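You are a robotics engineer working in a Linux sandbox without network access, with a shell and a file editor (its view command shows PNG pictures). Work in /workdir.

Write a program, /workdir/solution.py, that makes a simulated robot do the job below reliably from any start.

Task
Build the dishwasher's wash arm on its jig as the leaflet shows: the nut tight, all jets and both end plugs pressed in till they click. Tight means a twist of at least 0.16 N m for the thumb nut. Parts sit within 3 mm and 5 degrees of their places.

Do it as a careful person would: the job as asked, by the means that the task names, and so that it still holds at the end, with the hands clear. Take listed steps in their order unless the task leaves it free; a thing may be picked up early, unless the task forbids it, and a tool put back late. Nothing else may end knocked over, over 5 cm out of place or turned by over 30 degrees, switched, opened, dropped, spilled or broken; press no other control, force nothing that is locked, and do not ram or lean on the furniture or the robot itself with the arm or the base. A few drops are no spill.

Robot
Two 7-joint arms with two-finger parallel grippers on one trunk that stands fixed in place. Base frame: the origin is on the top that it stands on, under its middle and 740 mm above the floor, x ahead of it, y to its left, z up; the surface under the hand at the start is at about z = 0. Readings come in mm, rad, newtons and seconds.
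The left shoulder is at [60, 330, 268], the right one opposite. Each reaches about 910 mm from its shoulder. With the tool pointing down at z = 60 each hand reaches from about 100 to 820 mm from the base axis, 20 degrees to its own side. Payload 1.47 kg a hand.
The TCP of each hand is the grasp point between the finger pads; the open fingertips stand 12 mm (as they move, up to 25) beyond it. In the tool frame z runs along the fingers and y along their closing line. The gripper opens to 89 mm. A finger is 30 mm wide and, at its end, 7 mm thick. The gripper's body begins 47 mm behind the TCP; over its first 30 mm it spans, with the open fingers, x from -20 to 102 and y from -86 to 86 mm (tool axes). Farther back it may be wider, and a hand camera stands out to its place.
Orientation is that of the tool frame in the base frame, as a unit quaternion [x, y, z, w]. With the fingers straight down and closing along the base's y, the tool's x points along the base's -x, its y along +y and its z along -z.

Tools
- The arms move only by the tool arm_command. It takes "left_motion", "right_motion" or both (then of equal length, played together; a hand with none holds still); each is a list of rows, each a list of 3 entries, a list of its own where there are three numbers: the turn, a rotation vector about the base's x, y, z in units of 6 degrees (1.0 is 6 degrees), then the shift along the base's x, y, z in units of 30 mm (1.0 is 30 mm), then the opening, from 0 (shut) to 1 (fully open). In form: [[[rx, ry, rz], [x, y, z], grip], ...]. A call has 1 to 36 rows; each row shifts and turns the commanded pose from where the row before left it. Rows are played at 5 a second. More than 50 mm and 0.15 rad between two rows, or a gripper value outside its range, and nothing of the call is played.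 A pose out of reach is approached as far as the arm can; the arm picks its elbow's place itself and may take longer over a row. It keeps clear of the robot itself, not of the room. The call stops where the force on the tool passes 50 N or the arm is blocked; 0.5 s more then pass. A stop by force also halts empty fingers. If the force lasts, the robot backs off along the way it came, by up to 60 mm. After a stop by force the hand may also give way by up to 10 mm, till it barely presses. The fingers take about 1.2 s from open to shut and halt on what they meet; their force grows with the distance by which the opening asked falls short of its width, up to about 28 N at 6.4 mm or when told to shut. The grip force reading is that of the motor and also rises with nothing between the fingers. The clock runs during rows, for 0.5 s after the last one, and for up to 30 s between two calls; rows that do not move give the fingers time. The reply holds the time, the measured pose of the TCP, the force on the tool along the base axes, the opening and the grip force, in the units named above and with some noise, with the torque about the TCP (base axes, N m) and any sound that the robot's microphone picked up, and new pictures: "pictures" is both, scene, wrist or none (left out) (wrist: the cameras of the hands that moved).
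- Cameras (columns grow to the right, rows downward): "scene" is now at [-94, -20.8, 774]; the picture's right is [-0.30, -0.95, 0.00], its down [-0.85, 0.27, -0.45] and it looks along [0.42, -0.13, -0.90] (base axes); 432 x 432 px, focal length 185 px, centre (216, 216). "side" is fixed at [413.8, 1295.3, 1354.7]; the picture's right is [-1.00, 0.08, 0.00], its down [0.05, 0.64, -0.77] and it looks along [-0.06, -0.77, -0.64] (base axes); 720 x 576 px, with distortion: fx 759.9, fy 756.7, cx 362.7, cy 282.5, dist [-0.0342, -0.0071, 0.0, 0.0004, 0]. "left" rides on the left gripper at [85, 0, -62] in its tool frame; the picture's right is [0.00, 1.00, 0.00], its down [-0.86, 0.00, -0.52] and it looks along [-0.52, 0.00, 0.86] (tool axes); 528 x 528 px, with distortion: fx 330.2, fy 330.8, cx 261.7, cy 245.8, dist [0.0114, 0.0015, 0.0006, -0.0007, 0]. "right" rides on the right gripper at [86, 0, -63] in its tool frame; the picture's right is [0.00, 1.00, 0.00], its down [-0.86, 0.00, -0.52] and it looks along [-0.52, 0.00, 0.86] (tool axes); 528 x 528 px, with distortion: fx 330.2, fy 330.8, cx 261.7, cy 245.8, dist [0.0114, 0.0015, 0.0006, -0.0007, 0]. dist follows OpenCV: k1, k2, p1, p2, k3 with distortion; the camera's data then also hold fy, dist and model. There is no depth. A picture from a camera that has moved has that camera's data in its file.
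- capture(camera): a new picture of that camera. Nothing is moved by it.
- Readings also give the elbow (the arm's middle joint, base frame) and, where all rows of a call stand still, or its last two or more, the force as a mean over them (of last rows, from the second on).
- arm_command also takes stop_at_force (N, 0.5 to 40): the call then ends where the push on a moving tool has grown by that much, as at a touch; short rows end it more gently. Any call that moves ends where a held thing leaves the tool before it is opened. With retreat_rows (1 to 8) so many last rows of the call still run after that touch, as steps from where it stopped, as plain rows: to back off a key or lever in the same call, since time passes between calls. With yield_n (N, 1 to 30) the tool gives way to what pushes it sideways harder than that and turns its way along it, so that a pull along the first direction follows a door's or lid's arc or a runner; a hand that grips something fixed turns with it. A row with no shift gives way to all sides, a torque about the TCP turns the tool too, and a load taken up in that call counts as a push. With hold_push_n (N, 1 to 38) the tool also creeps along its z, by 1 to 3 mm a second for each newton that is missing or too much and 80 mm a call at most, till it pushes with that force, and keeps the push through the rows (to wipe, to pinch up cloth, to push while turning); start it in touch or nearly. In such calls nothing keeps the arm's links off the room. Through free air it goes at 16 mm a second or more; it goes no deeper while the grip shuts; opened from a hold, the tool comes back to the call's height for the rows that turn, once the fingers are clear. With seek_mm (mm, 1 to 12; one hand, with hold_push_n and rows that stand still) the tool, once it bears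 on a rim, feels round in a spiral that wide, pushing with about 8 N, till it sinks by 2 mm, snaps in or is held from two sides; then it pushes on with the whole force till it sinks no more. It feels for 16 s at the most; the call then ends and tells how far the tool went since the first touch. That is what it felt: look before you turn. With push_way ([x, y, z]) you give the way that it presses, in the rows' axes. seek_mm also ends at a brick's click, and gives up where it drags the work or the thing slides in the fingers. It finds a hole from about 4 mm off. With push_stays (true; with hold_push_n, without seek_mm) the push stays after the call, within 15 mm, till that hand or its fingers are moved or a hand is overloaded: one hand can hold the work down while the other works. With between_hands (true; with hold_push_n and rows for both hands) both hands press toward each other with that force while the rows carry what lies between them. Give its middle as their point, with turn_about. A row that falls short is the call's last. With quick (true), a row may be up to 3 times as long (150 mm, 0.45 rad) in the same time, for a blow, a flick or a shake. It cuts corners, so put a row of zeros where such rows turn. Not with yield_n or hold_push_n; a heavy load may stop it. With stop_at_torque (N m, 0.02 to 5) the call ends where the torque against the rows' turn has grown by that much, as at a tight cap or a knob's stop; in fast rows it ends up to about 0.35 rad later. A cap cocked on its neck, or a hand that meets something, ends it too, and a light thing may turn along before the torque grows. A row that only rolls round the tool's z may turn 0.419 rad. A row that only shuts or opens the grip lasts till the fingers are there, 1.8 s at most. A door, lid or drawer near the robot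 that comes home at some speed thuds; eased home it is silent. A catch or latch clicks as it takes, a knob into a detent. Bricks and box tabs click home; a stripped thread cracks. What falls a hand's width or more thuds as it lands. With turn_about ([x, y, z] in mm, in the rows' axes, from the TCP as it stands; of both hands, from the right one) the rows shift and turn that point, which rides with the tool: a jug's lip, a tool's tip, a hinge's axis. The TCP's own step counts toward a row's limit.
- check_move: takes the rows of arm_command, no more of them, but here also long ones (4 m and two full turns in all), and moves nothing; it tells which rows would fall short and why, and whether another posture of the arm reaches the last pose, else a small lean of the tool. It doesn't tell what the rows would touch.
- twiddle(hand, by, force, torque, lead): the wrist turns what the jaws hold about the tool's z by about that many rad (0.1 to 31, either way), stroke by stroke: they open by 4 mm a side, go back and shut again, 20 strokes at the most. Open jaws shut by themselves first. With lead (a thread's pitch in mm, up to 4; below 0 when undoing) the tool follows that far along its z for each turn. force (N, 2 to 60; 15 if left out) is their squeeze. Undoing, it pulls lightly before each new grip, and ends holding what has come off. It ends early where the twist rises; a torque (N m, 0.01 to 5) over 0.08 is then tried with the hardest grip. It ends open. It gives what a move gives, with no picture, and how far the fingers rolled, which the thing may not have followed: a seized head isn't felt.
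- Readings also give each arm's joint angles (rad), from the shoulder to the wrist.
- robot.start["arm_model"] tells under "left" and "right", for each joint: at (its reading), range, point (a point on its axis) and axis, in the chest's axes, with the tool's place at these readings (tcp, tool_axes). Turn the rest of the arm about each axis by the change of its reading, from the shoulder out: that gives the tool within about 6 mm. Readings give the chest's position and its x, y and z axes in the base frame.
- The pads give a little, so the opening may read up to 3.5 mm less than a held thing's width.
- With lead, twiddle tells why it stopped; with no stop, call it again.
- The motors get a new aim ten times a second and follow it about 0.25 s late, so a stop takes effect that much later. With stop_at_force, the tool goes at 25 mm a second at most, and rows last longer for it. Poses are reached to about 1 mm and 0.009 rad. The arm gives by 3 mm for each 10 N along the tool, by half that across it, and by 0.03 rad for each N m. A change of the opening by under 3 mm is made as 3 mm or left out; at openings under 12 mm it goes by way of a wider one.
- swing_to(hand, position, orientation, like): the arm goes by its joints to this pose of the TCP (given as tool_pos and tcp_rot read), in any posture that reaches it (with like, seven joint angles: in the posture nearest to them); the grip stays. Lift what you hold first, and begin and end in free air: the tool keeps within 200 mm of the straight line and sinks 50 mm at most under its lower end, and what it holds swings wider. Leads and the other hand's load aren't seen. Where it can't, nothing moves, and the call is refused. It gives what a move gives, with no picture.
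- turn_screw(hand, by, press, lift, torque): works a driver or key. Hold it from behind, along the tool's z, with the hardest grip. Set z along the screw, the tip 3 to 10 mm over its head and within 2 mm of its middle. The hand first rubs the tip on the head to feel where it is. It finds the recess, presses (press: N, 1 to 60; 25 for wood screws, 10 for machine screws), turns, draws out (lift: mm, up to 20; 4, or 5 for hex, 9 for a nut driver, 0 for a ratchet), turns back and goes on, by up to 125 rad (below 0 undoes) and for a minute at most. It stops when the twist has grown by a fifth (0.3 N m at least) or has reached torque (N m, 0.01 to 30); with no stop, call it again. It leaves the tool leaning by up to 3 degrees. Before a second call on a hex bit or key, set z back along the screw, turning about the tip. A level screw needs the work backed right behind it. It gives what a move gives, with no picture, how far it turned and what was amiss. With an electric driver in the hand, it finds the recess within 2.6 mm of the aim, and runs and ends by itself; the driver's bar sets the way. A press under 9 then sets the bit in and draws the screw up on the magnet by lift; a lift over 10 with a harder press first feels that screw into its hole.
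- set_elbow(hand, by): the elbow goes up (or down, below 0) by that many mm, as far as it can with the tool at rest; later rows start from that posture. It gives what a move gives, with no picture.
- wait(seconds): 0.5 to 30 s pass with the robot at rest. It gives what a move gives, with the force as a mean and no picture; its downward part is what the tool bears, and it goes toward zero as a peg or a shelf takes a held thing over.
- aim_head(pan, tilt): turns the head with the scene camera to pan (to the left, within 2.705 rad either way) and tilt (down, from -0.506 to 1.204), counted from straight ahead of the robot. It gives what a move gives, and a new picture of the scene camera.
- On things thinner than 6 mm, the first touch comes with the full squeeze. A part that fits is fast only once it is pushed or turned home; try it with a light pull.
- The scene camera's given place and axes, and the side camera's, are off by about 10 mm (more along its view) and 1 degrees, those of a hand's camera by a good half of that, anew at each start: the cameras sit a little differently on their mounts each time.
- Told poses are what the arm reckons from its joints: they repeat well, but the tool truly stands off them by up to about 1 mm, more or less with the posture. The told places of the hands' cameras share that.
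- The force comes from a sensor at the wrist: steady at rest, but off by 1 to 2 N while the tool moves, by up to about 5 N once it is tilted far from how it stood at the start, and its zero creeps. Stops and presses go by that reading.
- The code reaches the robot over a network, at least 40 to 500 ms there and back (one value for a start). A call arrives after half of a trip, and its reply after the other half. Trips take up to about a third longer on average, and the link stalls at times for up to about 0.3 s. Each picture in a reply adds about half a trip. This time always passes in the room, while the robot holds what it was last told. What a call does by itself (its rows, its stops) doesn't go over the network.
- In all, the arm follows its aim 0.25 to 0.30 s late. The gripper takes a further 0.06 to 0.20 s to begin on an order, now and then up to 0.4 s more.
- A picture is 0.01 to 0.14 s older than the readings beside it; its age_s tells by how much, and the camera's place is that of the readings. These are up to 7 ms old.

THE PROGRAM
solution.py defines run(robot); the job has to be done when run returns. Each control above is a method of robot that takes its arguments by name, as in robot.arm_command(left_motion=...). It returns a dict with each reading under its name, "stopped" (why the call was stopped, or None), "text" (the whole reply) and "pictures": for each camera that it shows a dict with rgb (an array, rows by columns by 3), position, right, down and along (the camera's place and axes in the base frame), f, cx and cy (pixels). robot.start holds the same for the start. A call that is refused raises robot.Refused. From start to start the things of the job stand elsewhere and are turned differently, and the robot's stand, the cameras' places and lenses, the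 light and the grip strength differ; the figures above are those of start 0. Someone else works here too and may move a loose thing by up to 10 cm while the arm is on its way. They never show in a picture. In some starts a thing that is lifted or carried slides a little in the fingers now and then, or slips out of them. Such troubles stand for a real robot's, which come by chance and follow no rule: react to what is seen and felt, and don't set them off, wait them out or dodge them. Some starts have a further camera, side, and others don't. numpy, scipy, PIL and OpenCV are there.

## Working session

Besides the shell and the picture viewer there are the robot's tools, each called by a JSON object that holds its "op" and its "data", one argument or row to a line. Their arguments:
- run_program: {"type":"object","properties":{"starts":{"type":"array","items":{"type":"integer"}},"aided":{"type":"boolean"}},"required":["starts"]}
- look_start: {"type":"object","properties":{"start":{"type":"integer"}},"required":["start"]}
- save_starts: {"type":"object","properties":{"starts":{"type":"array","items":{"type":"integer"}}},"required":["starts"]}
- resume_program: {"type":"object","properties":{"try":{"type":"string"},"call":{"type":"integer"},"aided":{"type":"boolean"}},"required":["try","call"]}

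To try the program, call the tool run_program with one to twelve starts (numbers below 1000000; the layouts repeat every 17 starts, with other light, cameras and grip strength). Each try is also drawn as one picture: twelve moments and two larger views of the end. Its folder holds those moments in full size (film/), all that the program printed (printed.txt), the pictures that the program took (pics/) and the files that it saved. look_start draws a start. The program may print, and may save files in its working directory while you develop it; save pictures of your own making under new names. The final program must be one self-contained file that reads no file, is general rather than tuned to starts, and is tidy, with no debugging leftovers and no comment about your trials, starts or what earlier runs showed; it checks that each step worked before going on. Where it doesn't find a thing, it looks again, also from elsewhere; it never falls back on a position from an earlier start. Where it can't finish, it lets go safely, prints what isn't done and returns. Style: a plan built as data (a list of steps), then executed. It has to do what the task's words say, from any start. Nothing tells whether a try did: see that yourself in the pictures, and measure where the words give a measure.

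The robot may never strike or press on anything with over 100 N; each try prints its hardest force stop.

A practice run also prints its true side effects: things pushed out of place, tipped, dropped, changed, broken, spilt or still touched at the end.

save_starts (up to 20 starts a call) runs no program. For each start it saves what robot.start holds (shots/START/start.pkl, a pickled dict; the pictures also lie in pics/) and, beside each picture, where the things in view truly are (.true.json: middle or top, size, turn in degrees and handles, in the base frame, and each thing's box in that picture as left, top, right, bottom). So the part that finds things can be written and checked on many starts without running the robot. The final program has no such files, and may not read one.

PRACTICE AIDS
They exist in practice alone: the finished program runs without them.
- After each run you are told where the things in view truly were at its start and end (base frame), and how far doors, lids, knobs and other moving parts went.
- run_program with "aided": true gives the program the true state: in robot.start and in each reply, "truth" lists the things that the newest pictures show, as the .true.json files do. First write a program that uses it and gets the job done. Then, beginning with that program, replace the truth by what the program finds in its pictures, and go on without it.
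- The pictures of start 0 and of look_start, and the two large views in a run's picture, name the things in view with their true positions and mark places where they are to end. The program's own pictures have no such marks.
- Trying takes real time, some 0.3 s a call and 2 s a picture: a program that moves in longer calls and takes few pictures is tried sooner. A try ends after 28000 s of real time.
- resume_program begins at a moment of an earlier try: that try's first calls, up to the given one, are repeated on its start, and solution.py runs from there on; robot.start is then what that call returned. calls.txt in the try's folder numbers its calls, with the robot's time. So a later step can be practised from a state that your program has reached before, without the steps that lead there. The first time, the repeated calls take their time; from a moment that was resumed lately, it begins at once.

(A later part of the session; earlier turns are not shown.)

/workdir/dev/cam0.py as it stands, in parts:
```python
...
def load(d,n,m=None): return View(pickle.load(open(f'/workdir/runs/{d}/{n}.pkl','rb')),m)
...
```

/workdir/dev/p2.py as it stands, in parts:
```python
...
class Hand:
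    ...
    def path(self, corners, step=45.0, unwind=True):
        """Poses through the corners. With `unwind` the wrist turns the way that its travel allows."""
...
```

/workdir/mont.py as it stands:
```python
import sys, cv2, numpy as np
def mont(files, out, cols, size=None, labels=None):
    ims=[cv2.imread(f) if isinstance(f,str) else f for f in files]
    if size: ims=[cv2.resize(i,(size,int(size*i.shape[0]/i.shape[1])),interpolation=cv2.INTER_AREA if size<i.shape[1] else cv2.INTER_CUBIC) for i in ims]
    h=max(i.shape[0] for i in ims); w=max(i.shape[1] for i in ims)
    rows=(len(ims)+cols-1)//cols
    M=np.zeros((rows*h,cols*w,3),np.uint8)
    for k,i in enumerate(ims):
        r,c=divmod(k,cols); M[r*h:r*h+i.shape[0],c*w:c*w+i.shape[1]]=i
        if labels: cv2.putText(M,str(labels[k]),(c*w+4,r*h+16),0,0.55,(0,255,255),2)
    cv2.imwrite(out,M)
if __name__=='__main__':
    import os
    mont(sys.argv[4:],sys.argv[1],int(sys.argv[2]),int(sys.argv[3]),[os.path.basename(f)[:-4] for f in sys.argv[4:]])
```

{"op": "run_program", "data": {
  "starts": [17,18,19,20,21,22,23,24,25,26],
  "aided": true
}}

```text
start 17: the program ran to its end; ended at 761 s after 419 calls; force stops 0; side effects: none; picture: runs/012_start17/film.png
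truly, at the start (base frame, mm): wash arm middle [241.0, -221.0, 12.0], turned -88.0 degrees; bearing ring middle [242.0, 63.0, 5.0], turned 36.0 degrees; bearing ring middle [147.0, 42.0, 5.0], turned -150.0 degrees; blue jet middle [249.0, -468.0, 19.0], turned -90.0 degrees; blue jet middle [293.0, -512.0, 19.0], turned -90.0 degrees; blue jet middle [337.0, -468.0, 19.0], turned -90.0 degrees; blue jet middle [337.0, -512.0, 19.0], turned -90.0 degrees; blue jet middle [381.0, -468.0, 19.0], turned -90.0 degrees; blue jet middle [249.0, -512.0, 19.0], turned -90.0 degrees; orange jet middle [293.0, -468.0, 19.0], turned -90.0 degrees; orange jet middle [381.0, -512.0, 19.0], turned -90.0 degrees; end plug middle [447.0, 33.0, 10.0], turned -94.0 degrees; end plug middle [495.0, 150.0, 10.0], turned -85.0 degrees; thumb nut middle [434.0, -157.0, 9.0], turned -172.0 degrees; wash arm leaflet middle [582.0, -138.0, 133.0], turned -90.0 degrees
truly, at the end (base frame, mm): wash arm middle [330.0, -200.0, 51.0], turned -90.0 degrees; bearing ring middle [330.0, -200.0, 35.0], turned 33.0 degrees; bearing ring middle [330.0, -200.0, 68.0], turned 152.0 degrees; blue jet middle [330.0, -158.0, 66.0], turned -69.0 degrees; blue jet middle [293.0, -512.0, 19.0], turned -90.0 degrees; blue jet middle [330.0, -88.0, 66.0], turned -90.0 degrees; blue jet middle [336.0, -512.0, 19.0], turned -91.0 degrees; blue jet middle [358.0, -521.0, 24.0], turned 0.0 degrees; orange jet middle [331.0, -48.0, 66.0], turned -90.0 degrees; orange jet middle [382.0, -511.0, 19.0], turned -93.0 degrees; end plug middle [331.0, -6.0, 51.0], turned 180.0 degrees; end plug middle [329.0, -395.0, 51.0], turned 0.0 degrees; thumb nut middle [330.0, -200.0, 82.0], turned -119.0 degrees; pan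 support middle [345.0, 300.0, 31.0], turned -70.0 degrees; spill ring middle [345.0, 459.0, 9.0], turned -90.0 degrees; wash arm leaflet middle [582.0, -138.0, 133.0], turned -90.0 degrees

start 18: the program ran to its end; ended at 682 s after 363 calls; force stops 0; side effects: none; picture: runs/012_start18/film.png
truly, at the start (base frame, mm): wash arm middle [214.0, -205.0, 12.0], turned -74.0 degrees; bearing ring middle [288.0, 26.0, 5.0], turned -147.0 degrees; blue jet middle [299.0, -468.0, 19.0], turned -90.0 degrees; blue jet middle [343.0, -512.0, 19.0], turned -90.0 degrees; blue jet middle [387.0, -468.0, 19.0], turned -90.0 degrees; blue jet middle [387.0, -512.0, 19.0], turned -90.0 degrees; blue jet middle [431.0, -468.0, 19.0], turned -90.0 degrees; blue jet middle [299.0, -512.0, 19.0], turned -90.0 degrees; orange jet middle [343.0, -468.0, 19.0], turned -90.0 degrees; orange jet middle [431.0, -512.0, 19.0], turned -90.0 degrees; end plug middle [439.0, 21.0, 10.0], turned -114.0 degrees; end plug middle [470.0, 100.0, 10.0], turned -95.0 degrees; thumb nut middle [463.0, -62.0, 9.0], turned 79.0 degrees; wash arm leaflet middle [614.0, -91.0, 133.0], turned -87.0 degrees
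truly, at the end (base frame, mm): wash arm middle [380.0, -199.0, 51.0], turned -90.0 degrees; bearing ring middle [380.0, -199.0, 68.0], turned 132.0 degrees; blue jet middle [380.0, -157.0, 66.0], turned -90.0 degrees; blue jet middle [380.0, -276.0, 66.0], turned -90.0 degrees; blue jet middle [379.0, -87.0, 66.0], turned -90.0 degrees; blue jet middle [380.0, -241.0, 66.0], turned -90.0 degrees; blue jet middle [379.0, -122.0, 66.0], turned -90.0 degrees; blue jet middle [380.0, -311.0, 66.0], turned -90.0 degrees; orange jet middle [379.0, -47.0, 66.0], turned -90.0 degrees; orange jet middle [380.0, -351.0, 66.0], turned -90.0 degrees; end plug middle [379.0, -5.0, 51.0], turned -180.0 degrees; end plug middle [380.0, -394.0, 51.0], turned 0.0 degrees; thumb nut middle [380.0, -200.0, 82.0], turned 147.0 degrees; pan support middle [395.0, 300.0, 31.0], turned -70.0 degrees; spill ring middle [395.0, 459.0, 9.0], turned -90.0 degrees; wash arm leaflet middle [614.0, -91.0, 133.0], turned -87.0 degrees

start 19: the program ran to its end; ended at 643 s after 339 calls; force stops 0; side effects: none; picture: runs/012_start19/film.png
truly, at the start (base frame, mm): wash arm middle [206.0, -242.0, 12.0], turned 85.0 degrees; bearing ring middle [394.0, 52.0, 5.0], turned 98.0 degrees; bearing ring middle [214.0, 38.0, 5.0], turned -173.0 degrees; blue jet middle [299.0, -518.0, 19.0], turned -90.0 degrees; blue jet middle [343.0, -562.0, 19.0], turned -90.0 degrees; blue jet middle [387.0, -518.0, 19.0], turned -90.0 degrees; blue jet middle [387.0, -562.0, 19.0], turned -90.0 degrees; blue jet middle [431.0, -518.0, 19.0], turned -90.0 degrees; blue jet middle [299.0, -562.0, 19.0], turned -90.0 degrees; orange jet middle [343.0, -518.0, 19.0], turned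 -90.0 degrees; orange jet middle [431.0, -562.0, 19.0], turned -90.0 degrees; end plug middle [535.0, -31.0, 10.0], turned -146.0 degrees; end plug middle [445.0, 15.0, 10.0], turned -99.0 degrees; thumb nut middle [292.0, -71.0, 9.0], turned -148.0 degrees; wash arm leaflet middle [586.0, -311.0, 133.0], turned -92.0 degrees; pan support middle [395.0, 250.0, 31.0], turned -70.0 degrees
truly, at the end (base frame, mm): wash arm middle [206.0, -242.0, 12.0], turned 85.0 degrees; bearing ring middle [380.0, -250.0, 35.0], turned 93.0 degrees; bearing ring middle [380.0, -250.0, 44.0], turned -159.0 degrees; blue jet middle [380.0, -208.0, 23.0], turned -107.0 degrees; blue jet middle [350.0, -349.0, 23.0], turned -18.0 degrees; blue jet middle [453.0, -136.0, 9.0], turned -90.0 degrees; blue jet middle [315.0, -300.0, 9.0], turned -88.0 degrees; blue jet middle [380.0, -173.0, 23.0], turned -90.0 degrees; blue jet middle [366.0, -363.0, 19.0], turned -80.0 degrees; orange jet middle [381.0, 103.0, 10.0], turned -1.0 degrees; orange jet middle [395.0, -480.0, 10.0], turned 50.0 degrees; end plug middle [370.0, -42.0, 10.0], turned 150.0 degrees; end plug middle [403.0, -433.0, 10.0], turned 180.0 degrees; thumb nut middle [380.0, -250.0, 82.0], turned -141.0 degrees; wash arm leaflet middle [586.0, -311.0, 133.0], turned -92.0 degrees; spill ring middle [395.0, 409.0, 9.0], turned -90.0 degrees

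start 20: the program ran to its end; ended at 765 s after 344 calls; force stops 0; side effects: none; picture: runs/012_start20/film.png
truly, at the start (base frame, mm): wash arm middle [185.0, -208.0, 12.0], turned -92.0 degrees; bearing ring middle [384.0, -34.0, 5.0], turned -64.0 degrees; bearing ring middle [195.0, 75.0, 5.0], turned -50.0 degrees; blue jet middle [249.0, -468.0, 19.0], turned -90.0 degrees; blue jet middle [293.0, -512.0, 19.0], turned -90.0 degrees; blue jet middle [337.0, -468.0, 19.0], turned -90.0 degrees; blue jet middle [337.0, -512.0, 19.0], turned -90.0 degrees; blue jet middle [381.0, -468.0, 19.0], turned -90.0 degrees; blue jet middle [249.0, -512.0, 19.0], turned -90.0 degrees; orange jet middle [293.0, -468.0, 19.0], turned -90.0 degrees; orange jet middle [381.0, -512.0, 19.0], turned -90.0 degrees; end plug middle [273.0, -52.0, 10.0], turned -88.0 degrees; end plug middle [346.0, 171.0, 10.0], turned -48.0 degrees; thumb nut middle [481.0, 129.0, 9.0], turned -20.0 degrees; wash arm leaflet middle [545.0, -186.0, 133.0], turned -87.0 degrees
truly, at the end (base frame, mm): wash arm middle [330.0, -199.0, 51.0], turned -90.0 degrees; bearing ring middle [330.0, -200.0, 68.0], turned -52.0 degrees; blue jet middle [330.0, -157.0, 66.0], turned -91.0 degrees; blue jet middle [329.0, -276.0, 66.0], turned -90.0 degrees; blue jet middle [331.0, -87.0, 66.0], turned -91.0 degrees; blue jet middle [330.0, -241.0, 66.0], turned -91.0 degrees; blue jet middle [331.0, -122.0, 66.0], turned -91.0 degrees; blue jet middle [329.0, -311.0, 66.0], turned -90.0 degrees; orange jet middle [331.0, -47.0, 66.0], turned -90.0 degrees; orange jet middle [329.0, -351.0, 66.0], turned -90.0 degrees; end plug middle [331.0, -5.0, 51.0], turned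 180.0 degrees; end plug middle [329.0, -394.0, 51.0], turned 0.0 degrees; thumb nut middle [330.0, -200.0, 82.0], turned 2.0 degrees; wash arm leaflet middle [545.0, -186.0, 133.0], turned -87.0 degrees; spill ring middle [345.0, 459.0, 9.0], turned -90.0 degrees; pan support middle [345.0, 300.0, 31.0], turned -70.0 degrees

start 21: the program ran to its end; ended at 707 s after 366 calls; force stops 0; side effects: none; picture: runs/012_start21/film.png
truly, at the start (base frame, mm): wash arm middle [227.0, -214.0, 12.0], turned -93.0 degrees; bearing ring middle [132.0, -15.0, 5.0], turned 121.0 degrees; bearing ring middle [325.0, 42.0, 5.0], turned 10.0 degrees; blue jet middle [249.0, -468.0, 19.0], turned -90.0 degrees; blue jet middle [293.0, -512.0, 19.0], turned -90.0 degrees; blue jet middle [337.0, -468.0, 19.0], turned -90.0 degrees; blue jet middle [337.0, -512.0, 19.0], turned -90.0 degrees; blue jet middle [381.0, -468.0, 19.0], turned -90.0 degrees; blue jet middle [249.0, -512.0, 19.0], turned -90.0 degrees; orange jet middle [293.0, -468.0, 19.0], turned -90.0 degrees; orange jet middle [381.0, -512.0, 19.0], turned -90.0 degrees; end plug middle [473.0, 90.0, 10.0], turned -85.0 degrees; end plug middle [402.0, 176.0, 10.0], turned -103.0 degrees; thumb nut middle [425.0, -139.0, 9.0], turned -126.0 degrees; wash arm leaflet middle [571.0, -198.0, 133.0], turned -92.0 degrees; pan support middle [345.0, 300.0, 31.0], turned -70.0 degrees
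truly, at the end (base frame, mm): wash arm middle [329.0, -201.0, 51.0], turned -90.0 degrees; bearing ring middle [330.0, -200.0, 68.0], turned 178.0 degrees; bearing ring middle [330.0, -201.0, 35.0], turned 10.0 degrees; blue jet middle [329.0, -159.0, 66.0], turned -90.0 degrees; blue jet middle [329.0, -278.0, 66.0], turned -90.0 degrees; blue jet middle [329.0, -89.0, 66.0], turned -90.0 degrees; blue jet middle [329.0, -243.0, 66.0], turned -90.0 degrees; blue jet middle [329.0, -124.0, 66.0], turned -90.0 degrees; blue jet middle [330.0, -313.0, 66.0], turned -90.0 degrees; orange jet middle [329.0, -49.0, 66.0], turned -90.0 degrees; orange jet middle [330.0, -353.0, 66.0], turned -90.0 degrees; end plug middle [329.0, -6.0, 51.0], turned -179.0 degrees; end plug middle [329.0, -396.0, 51.0], turned 0.0 degrees; thumb nut middle [330.0, -200.0, 82.0], turned -49.0 degrees; pan support middle [345.0, 300.0, 31.0], turned -70.0 degrees; wash arm leaflet middle [571.0, -198.0, 133.0], turned -92.0 degrees

start 22: the program ran to its end; ended at 642 s after 334 calls; force stops 0; side effects: none; picture: runs/012_start22/film.png
truly, at the start (base frame, mm): wash arm middle [251.0, -231.0, 12.0], turned -79.0 degrees; bearing ring middle [336.0, 19.0, 5.0], turned -25.0 degrees; bearing ring middle [191.0, 56.0, 5.0], turned -73.0 degrees; blue jet middle [299.0, -468.0, 19.0], turned -90.0 degrees; blue jet middle [343.0, -512.0, 19.0], turned -90.0 degrees; blue jet middle [387.0, -468.0, 19.0], turned -90.0 degrees; blue jet middle [387.0, -512.0, 19.0], turned -90.0 degrees; blue jet middle [431.0, -468.0, 19.0], turned -90.0 degrees; blue jet middle [299.0, -512.0, 19.0], turned -90.0 degrees; orange jet middle [343.0, -468.0, 19.0], turned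 -90.0 degrees; orange jet middle [431.0, -512.0, 19.0], turned -90.0 degrees; end plug middle [452.0, 64.0, 10.0], turned -134.0 degrees; end plug middle [456.0, 130.0, 10.0], turned -55.0 degrees; thumb nut middle [323.0, 85.0, 9.0], turned 98.0 degrees; wash arm leaflet middle [590.0, -267.0, 133.0], turned -80.0 degrees; pan support middle [395.0, 300.0, 31.0], turned -70.0 degrees
truly, at the end (base frame, mm): wash arm middle [380.0, -200.0, 51.0], turned -90.0 degrees; bearing ring middle [380.0, -200.0, 35.0], turned -23.0 degrees; bearing ring middle [380.0, -200.0, 68.0], turned -72.0 degrees; blue jet middle [380.0, -158.0, 66.0], turned -91.0 degrees; blue jet middle [379.0, -277.0, 66.0], turned -90.0 degrees; blue jet middle [380.0, -88.0, 66.0], turned -91.0 degrees; blue jet middle [380.0, -242.0, 66.0], turned -90.0 degrees; blue jet middle [380.0, -123.0, 66.0], turned -91.0 degrees; blue jet middle [379.0, -312.0, 66.0], turned -90.0 degrees; orange jet middle [380.0, -48.0, 66.0], turned -91.0 degrees; orange jet middle [379.0, -352.0, 66.0], turned -90.0 degrees; end plug middle [380.0, -5.0, 51.0], turned -180.0 degrees; end plug middle [379.0, -394.0, 51.0], turned 0.0 degrees; thumb nut middle [380.0, -200.0, 82.0], turned 99.0 degrees; wash arm leaflet middle [590.0, -267.0, 133.0], turned -80.0 degrees; spill ring middle [395.0, 459.0, 9.0], turned -90.0 degrees

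start 23: the program ran to its end; ended at 586 s after 329 calls; force stops 0; side effects: none; picture: runs/012_start23/film.png
truly, at the start (base frame, mm): wash arm middle [284.0, -246.0, 12.0], turned -94.0 degrees; bearing ring middle [236.0, 88.0, 5.0], turned 103.0 degrees; bearing ring middle [181.0, -190.0, 5.0], turned -8.0 degrees; blue jet middle [299.0, -518.0, 19.0], turned -90.0 degrees; blue jet middle [343.0, -562.0, 19.0], turned -90.0 degrees; blue jet middle [387.0, -518.0, 19.0], turned -90.0 degrees; blue jet middle [387.0, -562.0, 19.0], turned -90.0 degrees; blue jet middle [431.0, -518.0, 19.0], turned -90.0 degrees; blue jet middle [299.0, -562.0, 19.0], turned -90.0 degrees; orange jet middle [343.0, -518.0, 19.0], turned -90.0 degrees; orange jet middle [431.0, -562.0, 19.0], turned -90.0 degrees; end plug middle [391.0, -53.0, 10.0], turned -105.0 degrees; end plug middle [473.0, -39.0, 10.0], turned -79.0 degrees; thumb nut middle [464.0, -180.0, 9.0], turned 62.0 degrees; wash arm leaflet middle [616.0, -276.0, 133.0], turned -87.0 degrees; pan support middle [395.0, 250.0, 31.0], turned -70.0 degrees
truly, at the end (base frame, mm): wash arm middle [380.0, -250.0, 51.0], turned 90.0 degrees; bearing ring middle [380.0, -250.0, 68.0], turned 103.0 degrees; bearing ring middle [380.0, -250.0, 35.0], turned -8.0 degrees; blue jet middle [380.0, -208.0, 66.0], turned -90.0 degrees; blue jet middle [380.0, -327.0, 66.0], turned -90.0 degrees; blue jet middle [379.0, -138.0, 66.0], turned -90.0 degrees; blue jet middle [380.0, -292.0, 66.0], turned -90.0 degrees; blue jet middle [380.0, -173.0, 66.0], turned -90.0 degrees; blue jet middle [381.0, -362.0, 66.0], turned -90.0 degrees; orange jet middle [379.0, -98.0, 66.0], turned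 -90.0 degrees; orange jet middle [381.0, -402.0, 66.0], turned -90.0 degrees; end plug middle [376.0, 1.0, 10.0], turned -90.0 degrees; end plug middle [379.0, -56.0, 51.0], turned -179.0 degrees; thumb nut middle [380.0, -250.0, 82.0], turned 137.0 degrees; spill ring middle [395.0, 409.0, 9.0], turned -90.0 degrees; wash arm leaflet middle [616.0, -276.0, 133.0], turned -87.0 degrees

start 24: the program ran to its end; ended at 98 s after 66 calls; force stops 0; side effects: none; picture: runs/012_start24/film.png
truly, at the start (base frame, mm): wash arm middle [237.0, -280.0, 12.0], turned -75.0 degrees; bearing ring middle [225.0, 87.0, 5.0], turned 124.0 degrees; bearing ring middle [355.0, 31.0, 5.0], turned -166.0 degrees; blue jet middle [299.0, -518.0, 19.0], turned -90.0 degrees; blue jet middle [343.0, -562.0, 19.0], turned -90.0 degrees; blue jet middle [387.0, -518.0, 19.0], turned -90.0 degrees; blue jet middle [387.0, -562.0, 19.0], turned -90.0 degrees; blue jet middle [431.0, -518.0, 19.0], turned -90.0 degrees; blue jet middle [299.0, -562.0, 19.0], turned -90.0 degrees; orange jet middle [343.0, -518.0, 19.0], turned -90.0 degrees; orange jet middle [431.0, -562.0, 19.0], turned -90.0 degrees; end plug middle [396.0, -62.0, 10.0], turned -151.0 degrees; end plug middle [435.0, -1.0, 10.0], turned -91.0 degrees; thumb nut middle [266.0, 8.0, 9.0], turned 150.0 degrees; wash arm leaflet middle [585.0, -182.0, 133.0], turned -92.0 degrees
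truly, at the end (base frame, mm): wash arm middle [238.0, -281.0, 12.0], turned -75.0 degrees; bearing ring middle [225.0, 87.0, 5.0], turned 124.0 degrees; bearing ring middle [380.0, -250.0, 35.0], turned -164.0 degrees; blue jet middle [299.0, -518.0, 19.0], turned -90.0 degrees; blue jet middle [343.0, -562.0, 19.0], turned -90.0 degrees; blue jet middle [387.0, -518.0, 19.0], turned -90.0 degrees; blue jet middle [387.0, -562.0, 19.0], turned -90.0 degrees; blue jet middle [431.0, -518.0, 19.0], turned -90.0 degrees; blue jet middle [299.0, -562.0, 19.0], turned -90.0 degrees; orange jet middle [343.0, -518.0, 19.0], turned -90.0 degrees; orange jet middle [431.0, -562.0, 19.0], turned -90.0 degrees; end plug middle [416.0, 100.0, 10.0], turned -90.0 degrees; end plug middle [435.0, -1.0, 10.0], turned -91.0 degrees; thumb nut middle [266.0, 8.0, 9.0], turned 150.0 degrees; wash arm leaflet middle [585.0, -182.0, 133.0], turned -92.0 degrees

start 25: the program ran to its end; ended at 723 s after 349 calls; force stops 0; side effects: none; picture: runs/012_start25/film.png
truly, at the start (base frame, mm): wash arm middle [232.0, -283.0, 12.0], turned -103.0 degrees; bearing ring middle [336.0, 124.0, 5.0], turned 146.0 degrees; bearing ring middle [106.0, -50.0, 5.0], turned 63.0 degrees; blue jet middle [299.0, -518.0, 19.0], turned -90.0 degrees; blue jet middle [343.0, -562.0, 19.0], turned -90.0 degrees; blue jet middle [387.0, -518.0, 19.0], turned -90.0 degrees; blue jet middle [387.0, -562.0, 19.0], turned -90.0 degrees; blue jet middle [431.0, -518.0, 19.0], turned -90.0 degrees; blue jet middle [299.0, -562.0, 19.0], turned -90.0 degrees; orange jet middle [343.0, -518.0, 19.0], turned -90.0 degrees; orange jet middle [431.0, -562.0, 19.0], turned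 -90.0 degrees; end plug middle [443.0, 28.0, 10.0], turned -96.0 degrees; end plug middle [552.0, 94.0, 10.0], turned -79.0 degrees; thumb nut middle [453.0, -120.0, 9.0], turned 103.0 degrees; wash arm leaflet middle [608.0, -297.0, 133.0], turned -87.0 degrees
truly, at the end (base frame, mm): wash arm middle [380.0, -249.0, 51.0], turned -90.0 degrees; bearing ring middle [380.0, -250.0, 68.0], turned 147.0 degrees; blue jet middle [380.0, -207.0, 66.0], turned -90.0 degrees; blue jet middle [380.0, -326.0, 66.0], turned -90.0 degrees; blue jet middle [380.0, -137.0, 66.0], turned -90.0 degrees; blue jet middle [380.0, -291.0, 66.0], turned -90.0 degrees; blue jet middle [380.0, -172.0, 66.0], turned -90.0 degrees; blue jet middle [380.0, -361.0, 66.0], turned -90.0 degrees; orange jet middle [379.0, -97.0, 66.0], turned -90.0 degrees; orange jet middle [380.0, -401.0, 66.0], turned -90.0 degrees; end plug middle [379.0, -55.0, 51.0], turned -180.0 degrees; end plug middle [380.0, -444.0, 51.0], turned 0.0 degrees; thumb nut middle [380.0, -250.0, 82.0], turned -173.0 degrees; spill ring middle [395.0, 409.0, 9.0], turned -90.0 degrees; wash arm leaflet middle [608.0, -297.0, 133.0], turned -87.0 degrees; pan support middle [395.0, 250.0, 31.0], turned -70.0 degrees

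start 26: the program ran to its end; ended at 641 s after 359 calls; force stops 0; side effects: none; picture: runs/012_start26/film.png
truly, at the start (base frame, mm): wash arm middle [268.0, -238.0, 12.0], turned -81.0 degrees; bearing ring middle [416.0, 47.0, 5.0], turned -102.0 degrees; bearing ring middle [240.0, 2.0, 5.0], turned 35.0 degrees; blue jet middle [299.0, -468.0, 19.0], turned -90.0 degrees; blue jet middle [343.0, -512.0, 19.0], turned -90.0 degrees; blue jet middle [387.0, -468.0, 19.0], turned -90.0 degrees; blue jet middle [387.0, -512.0, 19.0], turned -90.0 degrees; blue jet middle [431.0, -468.0, 19.0], turned -90.0 degrees; blue jet middle [299.0, -512.0, 19.0], turned -90.0 degrees; orange jet middle [343.0, -468.0, 19.0], turned -90.0 degrees; orange jet middle [431.0, -512.0, 19.0], turned -90.0 degrees; end plug middle [400.0, -20.0, 10.0], turned -104.0 degrees; end plug middle [420.0, 160.0, 10.0], turned -25.0 degrees; thumb nut middle [649.0, 71.0, 9.0], turned -114.0 degrees; wash arm leaflet middle [581.0, -251.0, 133.0], turned -92.0 degrees; pan support middle [395.0, 300.0, 31.0], turned -70.0 degrees
truly, at the end (base frame, mm): wash arm middle [380.0, -200.0, 51.0], turned -90.0 degrees; bearing ring middle [380.0, -200.0, 68.0], turned -102.0 degrees; blue jet middle [379.0, -277.0, 66.0], turned -90.0 degrees; blue jet middle [379.0, -242.0, 66.0], turned -90.0 degrees; blue jet middle [379.0, -312.0, 66.0], turned -90.0 degrees; orange jet middle [379.0, -352.0, 66.0], turned -90.0 degrees; end plug middle [380.0, -5.0, 51.0], turned 180.0 degrees; end plug middle [379.0, -394.0, 51.0], turned 0.0 degrees; thumb nut middle [380.0, -200.0, 82.0], turned -69.0 degrees; wash arm leaflet middle [581.0, -251.0, 133.0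], turned -92.0 degrees; pan support middle [395.0, 300.0, 31.0], turned -70.0 degrees; spill ring middle [395.0, 459.0, 9.0], turned -90.0 degrees; small burner head middle [228.0, 390.0, 13.0], turned 75.0 degrees; large burner cap middle [228.0, 480.0, 8.0], turned -90.0 degrees
```

```bash
cd /workdir; for d in runs/012_start*; do echo "== $d"; grep '^!!\|Trouble\|Error' $d/log.txt | cut -c1-260; done
```

```text
== runs/012_start17
!! bad width bearing ring 0.0
!! MOVED bearing ring [-40.  31.   0.] axis [0. 0. 1.] [0. 0. 1.] tilt 0
!! DROP blue jet tcp [ -67.7 -265.3  118.2] from [  51. -268.   16.] dt 8.2 -> {'([(22.0), (-321.0), (25.0)], 90, 163.0)'}
!! touch on descent blue jet [ 0.  -0.1 14.3]
!! bad width blue jet 0.0
!! touch on descent blue jet [ 0.8  0.  14.4]
!! bad width blue jet 0.0
!! touch on descent blue jet [ 0.7 -0.1 14.5]
!! bad width blue jet 0.0
!! TROUBLE pick failed
!! touch on descent blue jet [ 0.4 -0.4 14.4]
!! bad width blue jet 0.0
!! touch on descent blue jet [ 0.7 -1.  14.4]
!! bad width blue jet 0.0
!! touch on descent blue jet [ 1.6 -0.5 14.5]
!! bad width blue jet 0.0
!! TROUBLE pick failed
!! touch on descent blue jet [-0.2 -0.9 14. ]
!! bad width blue jet 0.0
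!! touch on descent blue jet [ 0.5  0.3 14.3]
!! bad width blue jet 0.0
!! touch on descent blue jet [ 0.3 -0.7 14.3]
!! bad width blue jet 0.0
!! TROUBLE pick failed
!! touch on descent orange jet [ 0.1  0.2 14.1]
!! bad width orange jet 0.0
!! touch on descent orange jet [ 0.   0.4 14.2]
!! bad width orange jet 0.0
!! touch on descent orange jet [ 0.8 -0.5 13.9]
!! bad width orange jet 0.0
!! TROUBLE pick failed
!! rim end plug 10.379826099043385
== runs/012_start18
!! relocated end plug
!! caught bearing ring 40.199902445876035
== runs/012_start19
!! caught bearing ring 39.49999999999999
!! TROUBLE no grasp of 12
!! caught bearing ring 7.0
!! no snap blue jet -12.101278151314048 [-0.2 -0.2 -0.4]
!! no snap blue jet -11.60000219602533 [-0.1 -0.1 -0.3]
!! no snap blue jet -12.50000380976742 [-0.1  0.1 -0.3]
!! no snap blue jet -12.300235241255379 [-0.4 -0.2 -0.6]
!! no snap blue jet -12.399671580182087 [-0.5 -0.3 -0.2]
!! no snap blue jet -11.40009469384566 [-0.4 -0.6 -0.7]
!! no snap orange jet -11.899252061067472 [-0.3 -0.7 -0.7]
!! no snap orange jet -11.998112455558555 [ 0.3 -0.7 -0.5]
!! no snap end plug -11.775815833810336 [ 0.  -0.7 -0.9]
!! no snap end plug -11.631254593409833 [ 0.1 -0.7 -0.9]
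== runs/012_start20
!! rim blue jet 8.299349020384199
!! no snap blue jet -2.3006509796157957 [-9.  -0.7 26.5]
!! rim blue jet 8.600000000000009
!! rim orange jet 8.200000000000003
!! no snap orange jet -2.5999999999999943 [-8.3  2.2 25.3]
!! rim end plug 10.945628474391919
== runs/012_start21
!! bad width bearing ring 0.0
!! MOVED bearing ring [ 0. -8.  0.] axis [0. 0. 1.] [0. 0. 1.] tilt 0
!! bad width bearing ring 0.0
!! MOVED bearing ring [ 0. -7.  0.] axis [0. 0. 1.] [0. 0. 1.] tilt 0
!! rim blue jet 8.098735233153619
!! no snap blue jet -1.0012647668463757 [-1.6 -0.9  1.9]
!! rim end plug 10.256898428617507
== runs/012_start22
!! rim orange jet 9.002978041944715
!! SLID end plug hover [-2.   1.  -0.6] tilt 90 yaw 0.0 w 20.3
== runs/012_start23
!! relocated end plug
!! caught wash arm 32.0003155894818
!! TROUBLE no grasp of 0
== runs/012_start24
!! relocated end plug
!! Traceback (most recent call last):
    raise Trouble(f"the {self.side} hand did not reach its goal")
<run_path>.Trouble: the left hand did not reach its goal
== runs/012_start25
!! bad width bearing ring 0.0
!! MOVED bearing ring [63.  1.  0.] axis [0. 0. 1.] [0. 0. 1.] tilt 0
!! no snap blue jet -2.100091766515135 [-0.2  0.2  1.1]
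== runs/012_start26
!! relocated end plug
!! SLID wash arm hover [0.9 0.1 3.1] tilt 0 yaw -90.0 w 54.0
!! Traceback (most recent call last):
    if r['stopped']: raise Trouble(r['stopped'])
<run_path>.Trouble: stopped in row 15 (right hand): the arm was blocked (forearm on something outside); the commanded pose is now the measured one
```

```bash
cd /workdir && cl(){ sed 's/\(left\|right\) joints allow a turn[^]]*]//; s/; the commanded pose is now the measured one//; s/the force on the tool changed by as much as was asked/touch/; s/(.... hand)//; s/(..... hand)//' | cut -c1-${1:-230}; }
echo 19; grep -B8 -A1 'no grasp' runs/012_start19/log.txt | cl 260
echo 24; grep -B9 'Traceback' runs/012_start24/log.txt | cl
echo 26; grep -B5 'Traceback' runs/012_start26/log.txt | cl
echo 21; grep -B5 -A3 'bad width' runs/012_start21/log.txt | cl
echo 20; grep -B4 -A2 'no snap' runs/012_start20/log.txt | cl 330
```

```text
19
#42 check left hand would fall short: row 11, 12, 13, 14, 15, 16, 17, 18, 19, 20, 21, 22 (row 11: the arm would meet the other arm; short by 4.0 mm and 0.07 rad; no clear posture reaches the last pose from here; it does with the tool turned by [0.017, 0.262, 0
#43 check left hand would fall short: row 3, 4 (row 3: the arm would meet the other arm; short by 43.0 mm and 0.017 rad; no clear posture reaches the last pose from here; it does with the tool turned by [-0.192, -0.175, 0.0] rad about the base axes)
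#44 check left hand would fall short: row 3, 4 (row 3: the arm would meet the other arm; short by 44.0 mm and 0.017 rad; no clear posture reaches the last pose from here; it does with the tool turned by [-0.192, -0.175, 0.0] rad about the base axes)
#45 check left hand would fall short: row 11, 12, 13, 14, 15, 16, 17, 18, 19, 20, 21, 22 (row 11: the arm would meet the other arm; short by 4.0 mm and 0.07 rad; no clear posture reaches the last pose from here; it does with the tool turned by [0.017, 0.262, 0
#46 check left hand would fall short: row 12, 13, 14, 15, 16, 17, 18, 19, 20, 21, 22 (row 12: the arm would meet the other arm; short by 8.0 mm and 0.14 rad; no clear posture reaches the last pose from here; it does with the tool turned by [0.017, 0.262, 0.0] 
#47 check left hand would fall short: row 11, 12, 13, 14, 15, 16, 17, 18, 19, 20, 21, 22 (row 11: the arm would meet the other arm; short by 4.0 mm and 0.07 rad; no clear posture reaches the last pose from here; it does with the tool turned by [0.017, 0.262, 0
#48 check left hand would fall short: row 12, 13, 14, 15, 16, 17, 18, 19, 20, 21, 22 (row 12: the arm would meet the other arm; short by 8.0 mm and 0.14 rad; no clear posture reaches the last pose from here; it does with the tool turned by [0.017, 0.262, 0.0] 
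#49 check left hand would fall short: row 11, 12, 13, 14, 15, 16, 17, 18, 19, 20, 21, 22 (row 11: the arm would meet the other arm; short by 4.0 mm and 0.07 rad; no clear posture reaches the last pose from here; it does with the tool turned by [0.017, 0.262, 0
!! TROUBLE no grasp of 12
#52 76.1 l arm_c n11  p[214.1  38.4 117.7] a[90.3 -0.   0. ] F[ 0.2  0.1 -0.2] w45.6 j[ 0.8 -0.3  0.3  2.7  0.1  0.7 -0.6] 
24
#59 capture {'camera': 'left'}
check wash arm held [0.  0.1 0. ] 0 -75.0 54.0
#60 91.2 l arm_c n4  p[ 237.5 -280.   118.6] a[105.   -0.1   0.3] F[ 0.3 -0.3  0.3] w26.8 j[ 1.   0.7  0.4  1.4 -0.3  1.1  0.1]  stopped in row 4 : the held thing left the tool
#61 93.8 l arm_c n3  p[ 237.2 -279.6  118.5] a[105.   -0.    0.4] F[ 0.1 -0.2 -0.1] w88.8 j[ 1.   0.7  0.4  1.4 -0.3  1.1  0.1] 
#62 95.0 l arm_c n4  p[ 237.2 -279.8  177.5] a[105.   -0.    0.4] F[0.2 0.2 0. ] w88.8 j[ 1.   0.7  0.4  1.3 -0.3  1.2  0.1] left hand out of reach, approached as far as the arm can: row 2 (row 2: the arm would meet the other arm;
#63 95.9 l arm_c n3  p[ 237.4 -280.   178.5] a[105.   -0.    0.4] F[0.1 0.4 0.1] w88.8 j[ 1.   0.7  0.4  1.3 -0.3  1.2  0.1] left hand out of reach, approached as far as the arm can: row 1 (row 1: the arm would meet the other arm;
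#64 96.7 l arm_c n3  p[ 237.4 -280.   178.5] a[105.   -0.    0.4] F[0.1 0.1 0.3] w88.8 j[ 1.   0.7  0.4  1.3 -0.3  1.2  0.1] left hand out of reach, approached as far as the arm can: row 1 (row 1: the arm would meet the other arm;
#65 97.6 l arm_c n3  p[ 237.4 -280.   178.5] a[105.   -0.    0.4] F[0.  0.2 0.1] w88.8 j[ 1.   0.7  0.4  1.3 -0.3  1.2  0.1] left hand out of reach, approached as far as the arm can: row 1 (row 1: the arm would meet the other arm;
#66 98.4 l arm_c n3  p[ 237.4 -280.   178.5] a[105.   -0.    0.4] F[0.2 0.2 0.1] w88.8 j[ 1.   0.7  0.4  1.3 -0.3  1.2  0.1] left hand out of reach, approached as far as the arm can: row 1 (row 1: the arm would meet the other arm;
!! Traceback (most recent call last):
--
  File "solution.py", line 302, in play
    reply = self.order("arm_command", **{f"{self.side}_motion": rows[first:first + 36]},
                       **options)
  File "solution.py", line 297, in order
    raise Dropped(f"the {self.part.kind.name} slipped out")
<run_path>.Dropped: the wash arm slipped out

During handling of the above exception, another exception occurred:

Traceback (most recent call last):
26
#354 632.5 r arm_c n2  p[ 379.6 -407.2   67.8] a[89.6 -0.6 -0.2] F[  0.4 -17.3  -1.3] w20.4 j[ 0.8 -0.3 -1.1  2.7 -0.5  0.6  1.7] 
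#355 634.6 r arm_c n3  p[ 379.5 -407.3   67.7] a[89.6 -0.6 -0.2] F[0.1 0.4 0.3] w31.9 j[ 0.8 -0.3 -1.1  2.7 -0.5  0.6  1.7] 
#356 635.8 r arm_c n3  p[ 379.9 -399.7  118.8] a[90.  -0.1 -0.6] F[ 0.3  0.3 -0.1] w31.9 j[ 0.7 -0.5 -0.9  2.7 -0.5  0.8  1.8] 
#357 636.9 r arm_c n2  p[ 378.5 -406.8  117.5] a[89.7 -0.5  0.2] F[0.2 0.4 0.2] w31.9 j[ 0.7 -0.5 -0.9  2.7 -0.5  0.8  1.7] 
#359 641.3 r arm_c n36  p[ 369.3 -336.6  180.4] a[-176.4   -5.6    0.7] F[0.1 0.5 0.1] w31.9 j[ 0.9 -0.9 -0.8  2.7 -0.7  1.1  0.5]  the right forearm leant on something, up to 60 N hardest press of base, trunk or arm so far: 60 N 
!! Traceback (most recent call last):
21
#61 87.3 l arm_c n3  p[146.6   0.4  58.8] a[ 44.9 -23.9  -0.1] F[-0.9 -0.3  1.2] w44.5 j[ 0.8 -0.1  0.4  2.8  1.   0.5 -2. ] 
#62 88.4 l arm_c n2  p[147.3  -0.8  58.7] a[ 44.9 -23.9  -0.1] F[-0.8 -0.2  0.9] w44.5 j[ 0.8 -0.1  0.4  2.8  1.   0.5 -2. ] 
#63 89.6 l arm_c n2  p[146.3  -0.5  58.7] a[ 44.9 -23.9  -0.1] F[-0.6 -0.3  1.2] w44.5 j[ 0.8 -0.1  0.4  2.8  1.   0.5 -2. ] 
#64 92.0 l arm_c n8 {'stop_at_force': 6} p[146.   -0.9  31.3] a[ 44.9 -23.9  -0.1] F[-0.7 -0.2  1.3] w44.5 j[ 0.8  0.   0.4  2.7  1.1  0.4 -2.1] 
#65 94.4 l arm_c n3  p[146.8  -1.   31.8] a[ 45.2 -24.1   0.3] F[-0.3 -0.1  2. ] w0.0 j[ 0.8  0.   0.4  2.7  1.1  0.4 -2.1] 
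!! bad width bearing ring 0.0
#66 96.3 l arm_c n3  p[146.3  -0.9  30.7] a[ 45.2 -24.1   0.3] F[-0.6 -0.2  1. ] w44.8 j[ 0.8  0.   0.4  2.7  1.1  0.4 -2.1] 
#67 97.7 l arm_c n3  p[146.5   0.1 117.9] a[ 45.  -24.1  -0.3] F[-0.9 -0.1  1.1] w44.8 j[ 0.8 -0.3  0.4  2.8  0.8  0.7 -1.9] 
#68 capture {'camera': 'left'}
--
#75 104.6 l arm_c n2  p[147.   -9.1  58.1] a[ 45.  -23.9   0.5] F[-1.  -0.1  1.1] w44.8 j[ 0.8 -0.1  0.4  2.7  1.   0.5 -2. ] 
#76 105.8 l arm_c n2  p[146.5  -8.7  58.6] a[ 45.2 -23.7  -0. ] F[-0.5 -0.1  1.1] w44.8 j[ 0.8 -0.1  0.4  2.7  1.   0.5 -2. ] 
#77 107.0 l arm_c n2  p[146.5  -8.5  59.5] a[ 44.5 -24.2  -0.2] F[-0.6  0.1  1.3] w44.8 j[ 0.8 -0.1  0.4  2.7  1.   0.5 -2. ] 
#78 109.6 l arm_c n9 {'stop_at_force': 6} p[146.7  -7.6  30.3] a[ 44.5 -24.2  -0.2] F[-0.6  0.   1.3] w44.8 j[ 0.8  0.   0.4  2.7  1.1  0.4 -2.2] 
#79 111.8 l arm_c n3  p[146.9  -7.   31.4] a[ 44.5 -24.2  -0.3] F[-0.2  0.5  4.7] w0.0 j[ 0.8  0.   0.4  2.7  1.1  0.4 -2.1] 
!! bad width bearing ring 0.0
#80 113.7 l arm_c n3  p[146.6  -8.2  30.5] a[ 44.5 -24.2  -0.3] F[-0.6 -0.1  1.4] w44.8 j[ 0.8  0.   0.4  2.7  1.1  0.4 -2.2] 
#81 115.1 l arm_c n3  p[146.   -7.8 117.6] a[ 45.3 -24.    0. ] F[-0.9  0.   0.9] w44.8 j[ 0.8 -0.3  0.4  2.7  0.8  0.7 -1.8] 
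#82 capture {'camera': 'left'}
20
first touch 8.299349020384199
!! rim blue jet 8.299349020384199
#217 521.9 r arm_c n3 {'hold_push_n': 10, 'seek_mm': 3, 'push_way': [np.float64(-0.0), np.float64(-0.0), np.float64(-1.0)]} p[ 328.4 -276.9   90.8] a[90.2 -0.4 -1.9] F[0.8 0.8 0.2] w17.3 j[-0.4 -0.6  0.7  2.9  0.6  0.7  1.4]  the right tool went since the first touch: [-2.1, 0.3, -1.2] heard: snap stopped in row 3 : it sank and 
#218 524.4 r arm_c n8 {'stop_at_force': 30} p[ 329.9 -276.5   88.4] a[90.2 -0.2 -1.7] F[-9.  -0.7 26.5] w17.3 j[-0.4 -0.6  0.8  2.9  0.6  0.7  1.4] 
!! no snap blue jet -2.3006509796157957 [-9.  -0.7 26.5]
pressed -2.3006509796157957 [-9.  -0.7 26.5]
#219 525.8 r arm_c n2  p[ 329.3 -276.4   88.7] a[90.1 -0.4 -2. ] F[1.4 1.2 4.4] w17.3 j[-0.4 -0.6  0.7  2.9  0.6  0.7  1.4] 
--
first touch 8.200000000000003
!! rim orange jet 8.200000000000003
#288 646.9 r arm_c n3 {'hold_push_n': 10, 'seek_mm': 3, 'push_way': [np.float64(-0.0), np.float64(-0.0), np.float64(-1.0)]} p[ 328.4 -351.2   91.4] a[90.  -1.  -1.6] F[0.5 0.5 1.1] w20.9 j[-0.5 -0.5  0.5  2.9  0.4  0.7  1.2]  the right tool went since the first touch: [-3.2, 1.1, -0.9] heard: snap stopped in row 3 : it sank and 
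#289 649.5 r arm_c n8 {'stop_at_force': 30} p[ 330.5 -351.3   88.5] a[90.  -1.1 -1.6] F[-8.3  2.2 25.3] w20.9 j[-0.5 -0.5  0.5  2.9  0.4  0.7  1.2] 
!! no snap orange jet -2.5999999999999943 [-8.3  2.2 25.3]
pressed -2.5999999999999943 [-8.3  2.2 25.3]
#290 650.9 r arm_c n2  p[ 330.1 -351.2   88.6] a[90.  -1.1 -1.8] F[ 1.  -1.3  5.8] w20.9 j[-0.5 -0.5  0.5  2.9  0.4  0.7  1.2] 
```

```bash
cd /workdir
cat > dev/slide.py <<'E'
import sys,glob,pickle,cv2,numpy as np
sys.path.insert(0,'/workdir')
from mont import mont
rows=[]
for d in sorted(glob.glob(sys.argv[1])):
    fs=sorted(glob.glob(d+'/*_held.pkl')); o=d[-7:]+': '
    for f in fs:
        n=int(f.split('/')[-1][:3]); g=glob.glob(f'{d}/{n+1:03d}_*_hover.pkl')
        if not g: continue
        a,b=[pickle.load(open(x,'rb'))['rgb'].astype(np.float32) for x in (f,g[0])]
        k=f.split('/')[-1].split('_')[1]
        if k in('washa','endpl'): continue
        def sc(i):
            r,gg,bb=np.moveaxis(cv2.GaussianBlur(i,(0,0),1),2,0); s=r+gg+bb+30
            m={'bearin':(r-bb)/s>0.16,'orange':(r-bb)/s>0.3,'bluej':(bb-r)/s>0.14,'thumb':(gg-r)/s>0.1}[k]
            n,l,st,c=cv2.connectedComponentsWithStats(m.astype(np.uint8)); j=1+np.argmax(st[1:,4]*(np.abs(c[1:,0]-264)<40)*(c[1:,1]<260))
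            return np.array([st[j,1],st[j,1]+st[j,3]])
        o+=f'{k[:2]}{sc(b)-sc(a)} '
    print(o)
E
python3 dev/slide.py 'runs/012_*'; ls runs/012_start22 | head -60 | tr '\n' ' '
```

```text
start17: be[ -18 -135] be[  0 -12] th[  0 -42] bl[115  96] bl[117  97] or[-3 -9] 
start18: be[-1  2] be[ 0 -3] th[  1 -57] bl[119 100] bl[118 100] bl[120 101] bl[-4  2] bl[-3 10] bl[-3 -1] or[-3 -6] or[-4 -1] 
start19: be[-1  0] be[-76 -42] th[-1  8] bl[123 104] bl[86 36] bl[ 92 106] bl[-2  3] bl[-48 -82] bl[-66 -85] or[ 96 131] or[-4 -7] 
start20: be[-48 -39] be[-55 -47] th[ 0 22] bl[115  95] bl[115  98] bl[116  98] bl[-4 -3] bl[-4 -1] bl[-4  1] or[-4 -2] or[-4 -1] 
001_survey.pkl 002_bearin_pre.pkl 003_bearin_held.pkl 004_bearin_hover.pkl 005_washa_pre.pkl 006_washa_held.pkl 007_washa_hover.pkl 008_bearin_pre.pkl 009_bearin_held.pkl 010_bearin_hover.pkl 011_thumb_pre.pkl 012_thumb_held.pkl 013_thumb_hover.pkl 014_bluej_pre.pkl 015_bluej_held.pkl 016_bluej_hover.pkl 017_bluej_pre.pkl 018_bluej_held.pkl 019_bluej_hover.pkl 020_bluej_pre.pkl 021_bluej_held.pkl 022_bluej_hover.pkl 023_bluej_pre.pkl 024_bluej_held.pkl 025_bluej_hover.pkl 026_bluej_pre.pkl 027_bluej_held.pkl 028_bluej_hover.pkl 029_bluej_pre.pkl 030_bluej_held.pkl 031_bluej_hover.pkl 032_orange_pre.pkl 033_orange_held.pkl 034_orange_hover.pkl 035_orange_pre.pkl 036_orange_held.pkl 037_orange_hover.pkl 038_endpl_pre.pkl 039_endpl_held.pkl 040_endpl_hover.pkl 041_endpl_pre.pkl 042_endpl_held.pkl 043_endpl_hover.pkl 044_final.pkl calls.txt film film.png log.txt pics printed.txt solution.py Traceback (most recent call last):
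  File "/workdir/dev/slide.py", line 18, in <module>
    o+=f'{k[:2]}{sc(b)-sc(a)} '
                       ~~^^^
  File "/workdir/dev/slide.py", line 16, in sc
    n,l,st,c=cv2.connectedComponentsWithStats(m.astype(np.uint8)); j=1+np.argmax(st[1:,4]*(np.abs(c[1:,0]-264)<40)*(c[1:,1]<260))
                                                                       ~~~~~~~~~^^^^^^^^^^^^^^^^^^^^^^^^^^^^^^^^^^^^^^^^^^^^^^^^^
    return _wrapfunc(a, 'argmax', axis=axis, out=out, **kwds)
    return bound(*args, **kwds)
ValueError: attempt to get argmax of an empty sequence
```

```bash
cd /workdir && python3 - <<'E'
import glob,pickle,cv2,numpy as np
from mont import mont
ims=[];lab=[]
for s,pat in [(22,'*endpl_held'),(22,'*endpl_hover'),(26,'*washa_held'),(26,'*washa_hover'),(22,'*bluej_held'),(22,'*bluej_hover'),(22,'*bearin_held'),(22,'*bearin_hover'),(22,'*thumb_held'),(22,'*thumb_hover'),(22,'*orange_hover'),(22,'*endpl_pre')]:
    f=sorted(glob.glob(f'runs/012_start{s}/{pat}.pkl'))[-1]
    im=cv2.rotate(pickle.load(open(f,'rb'))['rgb'][:,:,::-1].copy(),cv2.ROTATE_180)
    ims.append((255*(im[110:350,144:384]/255.)**0.7).astype(np.uint8)); lab.append(pat)
mont(ims,'v/a.png',4,440,lab)
E
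```

```text
(no output)
```

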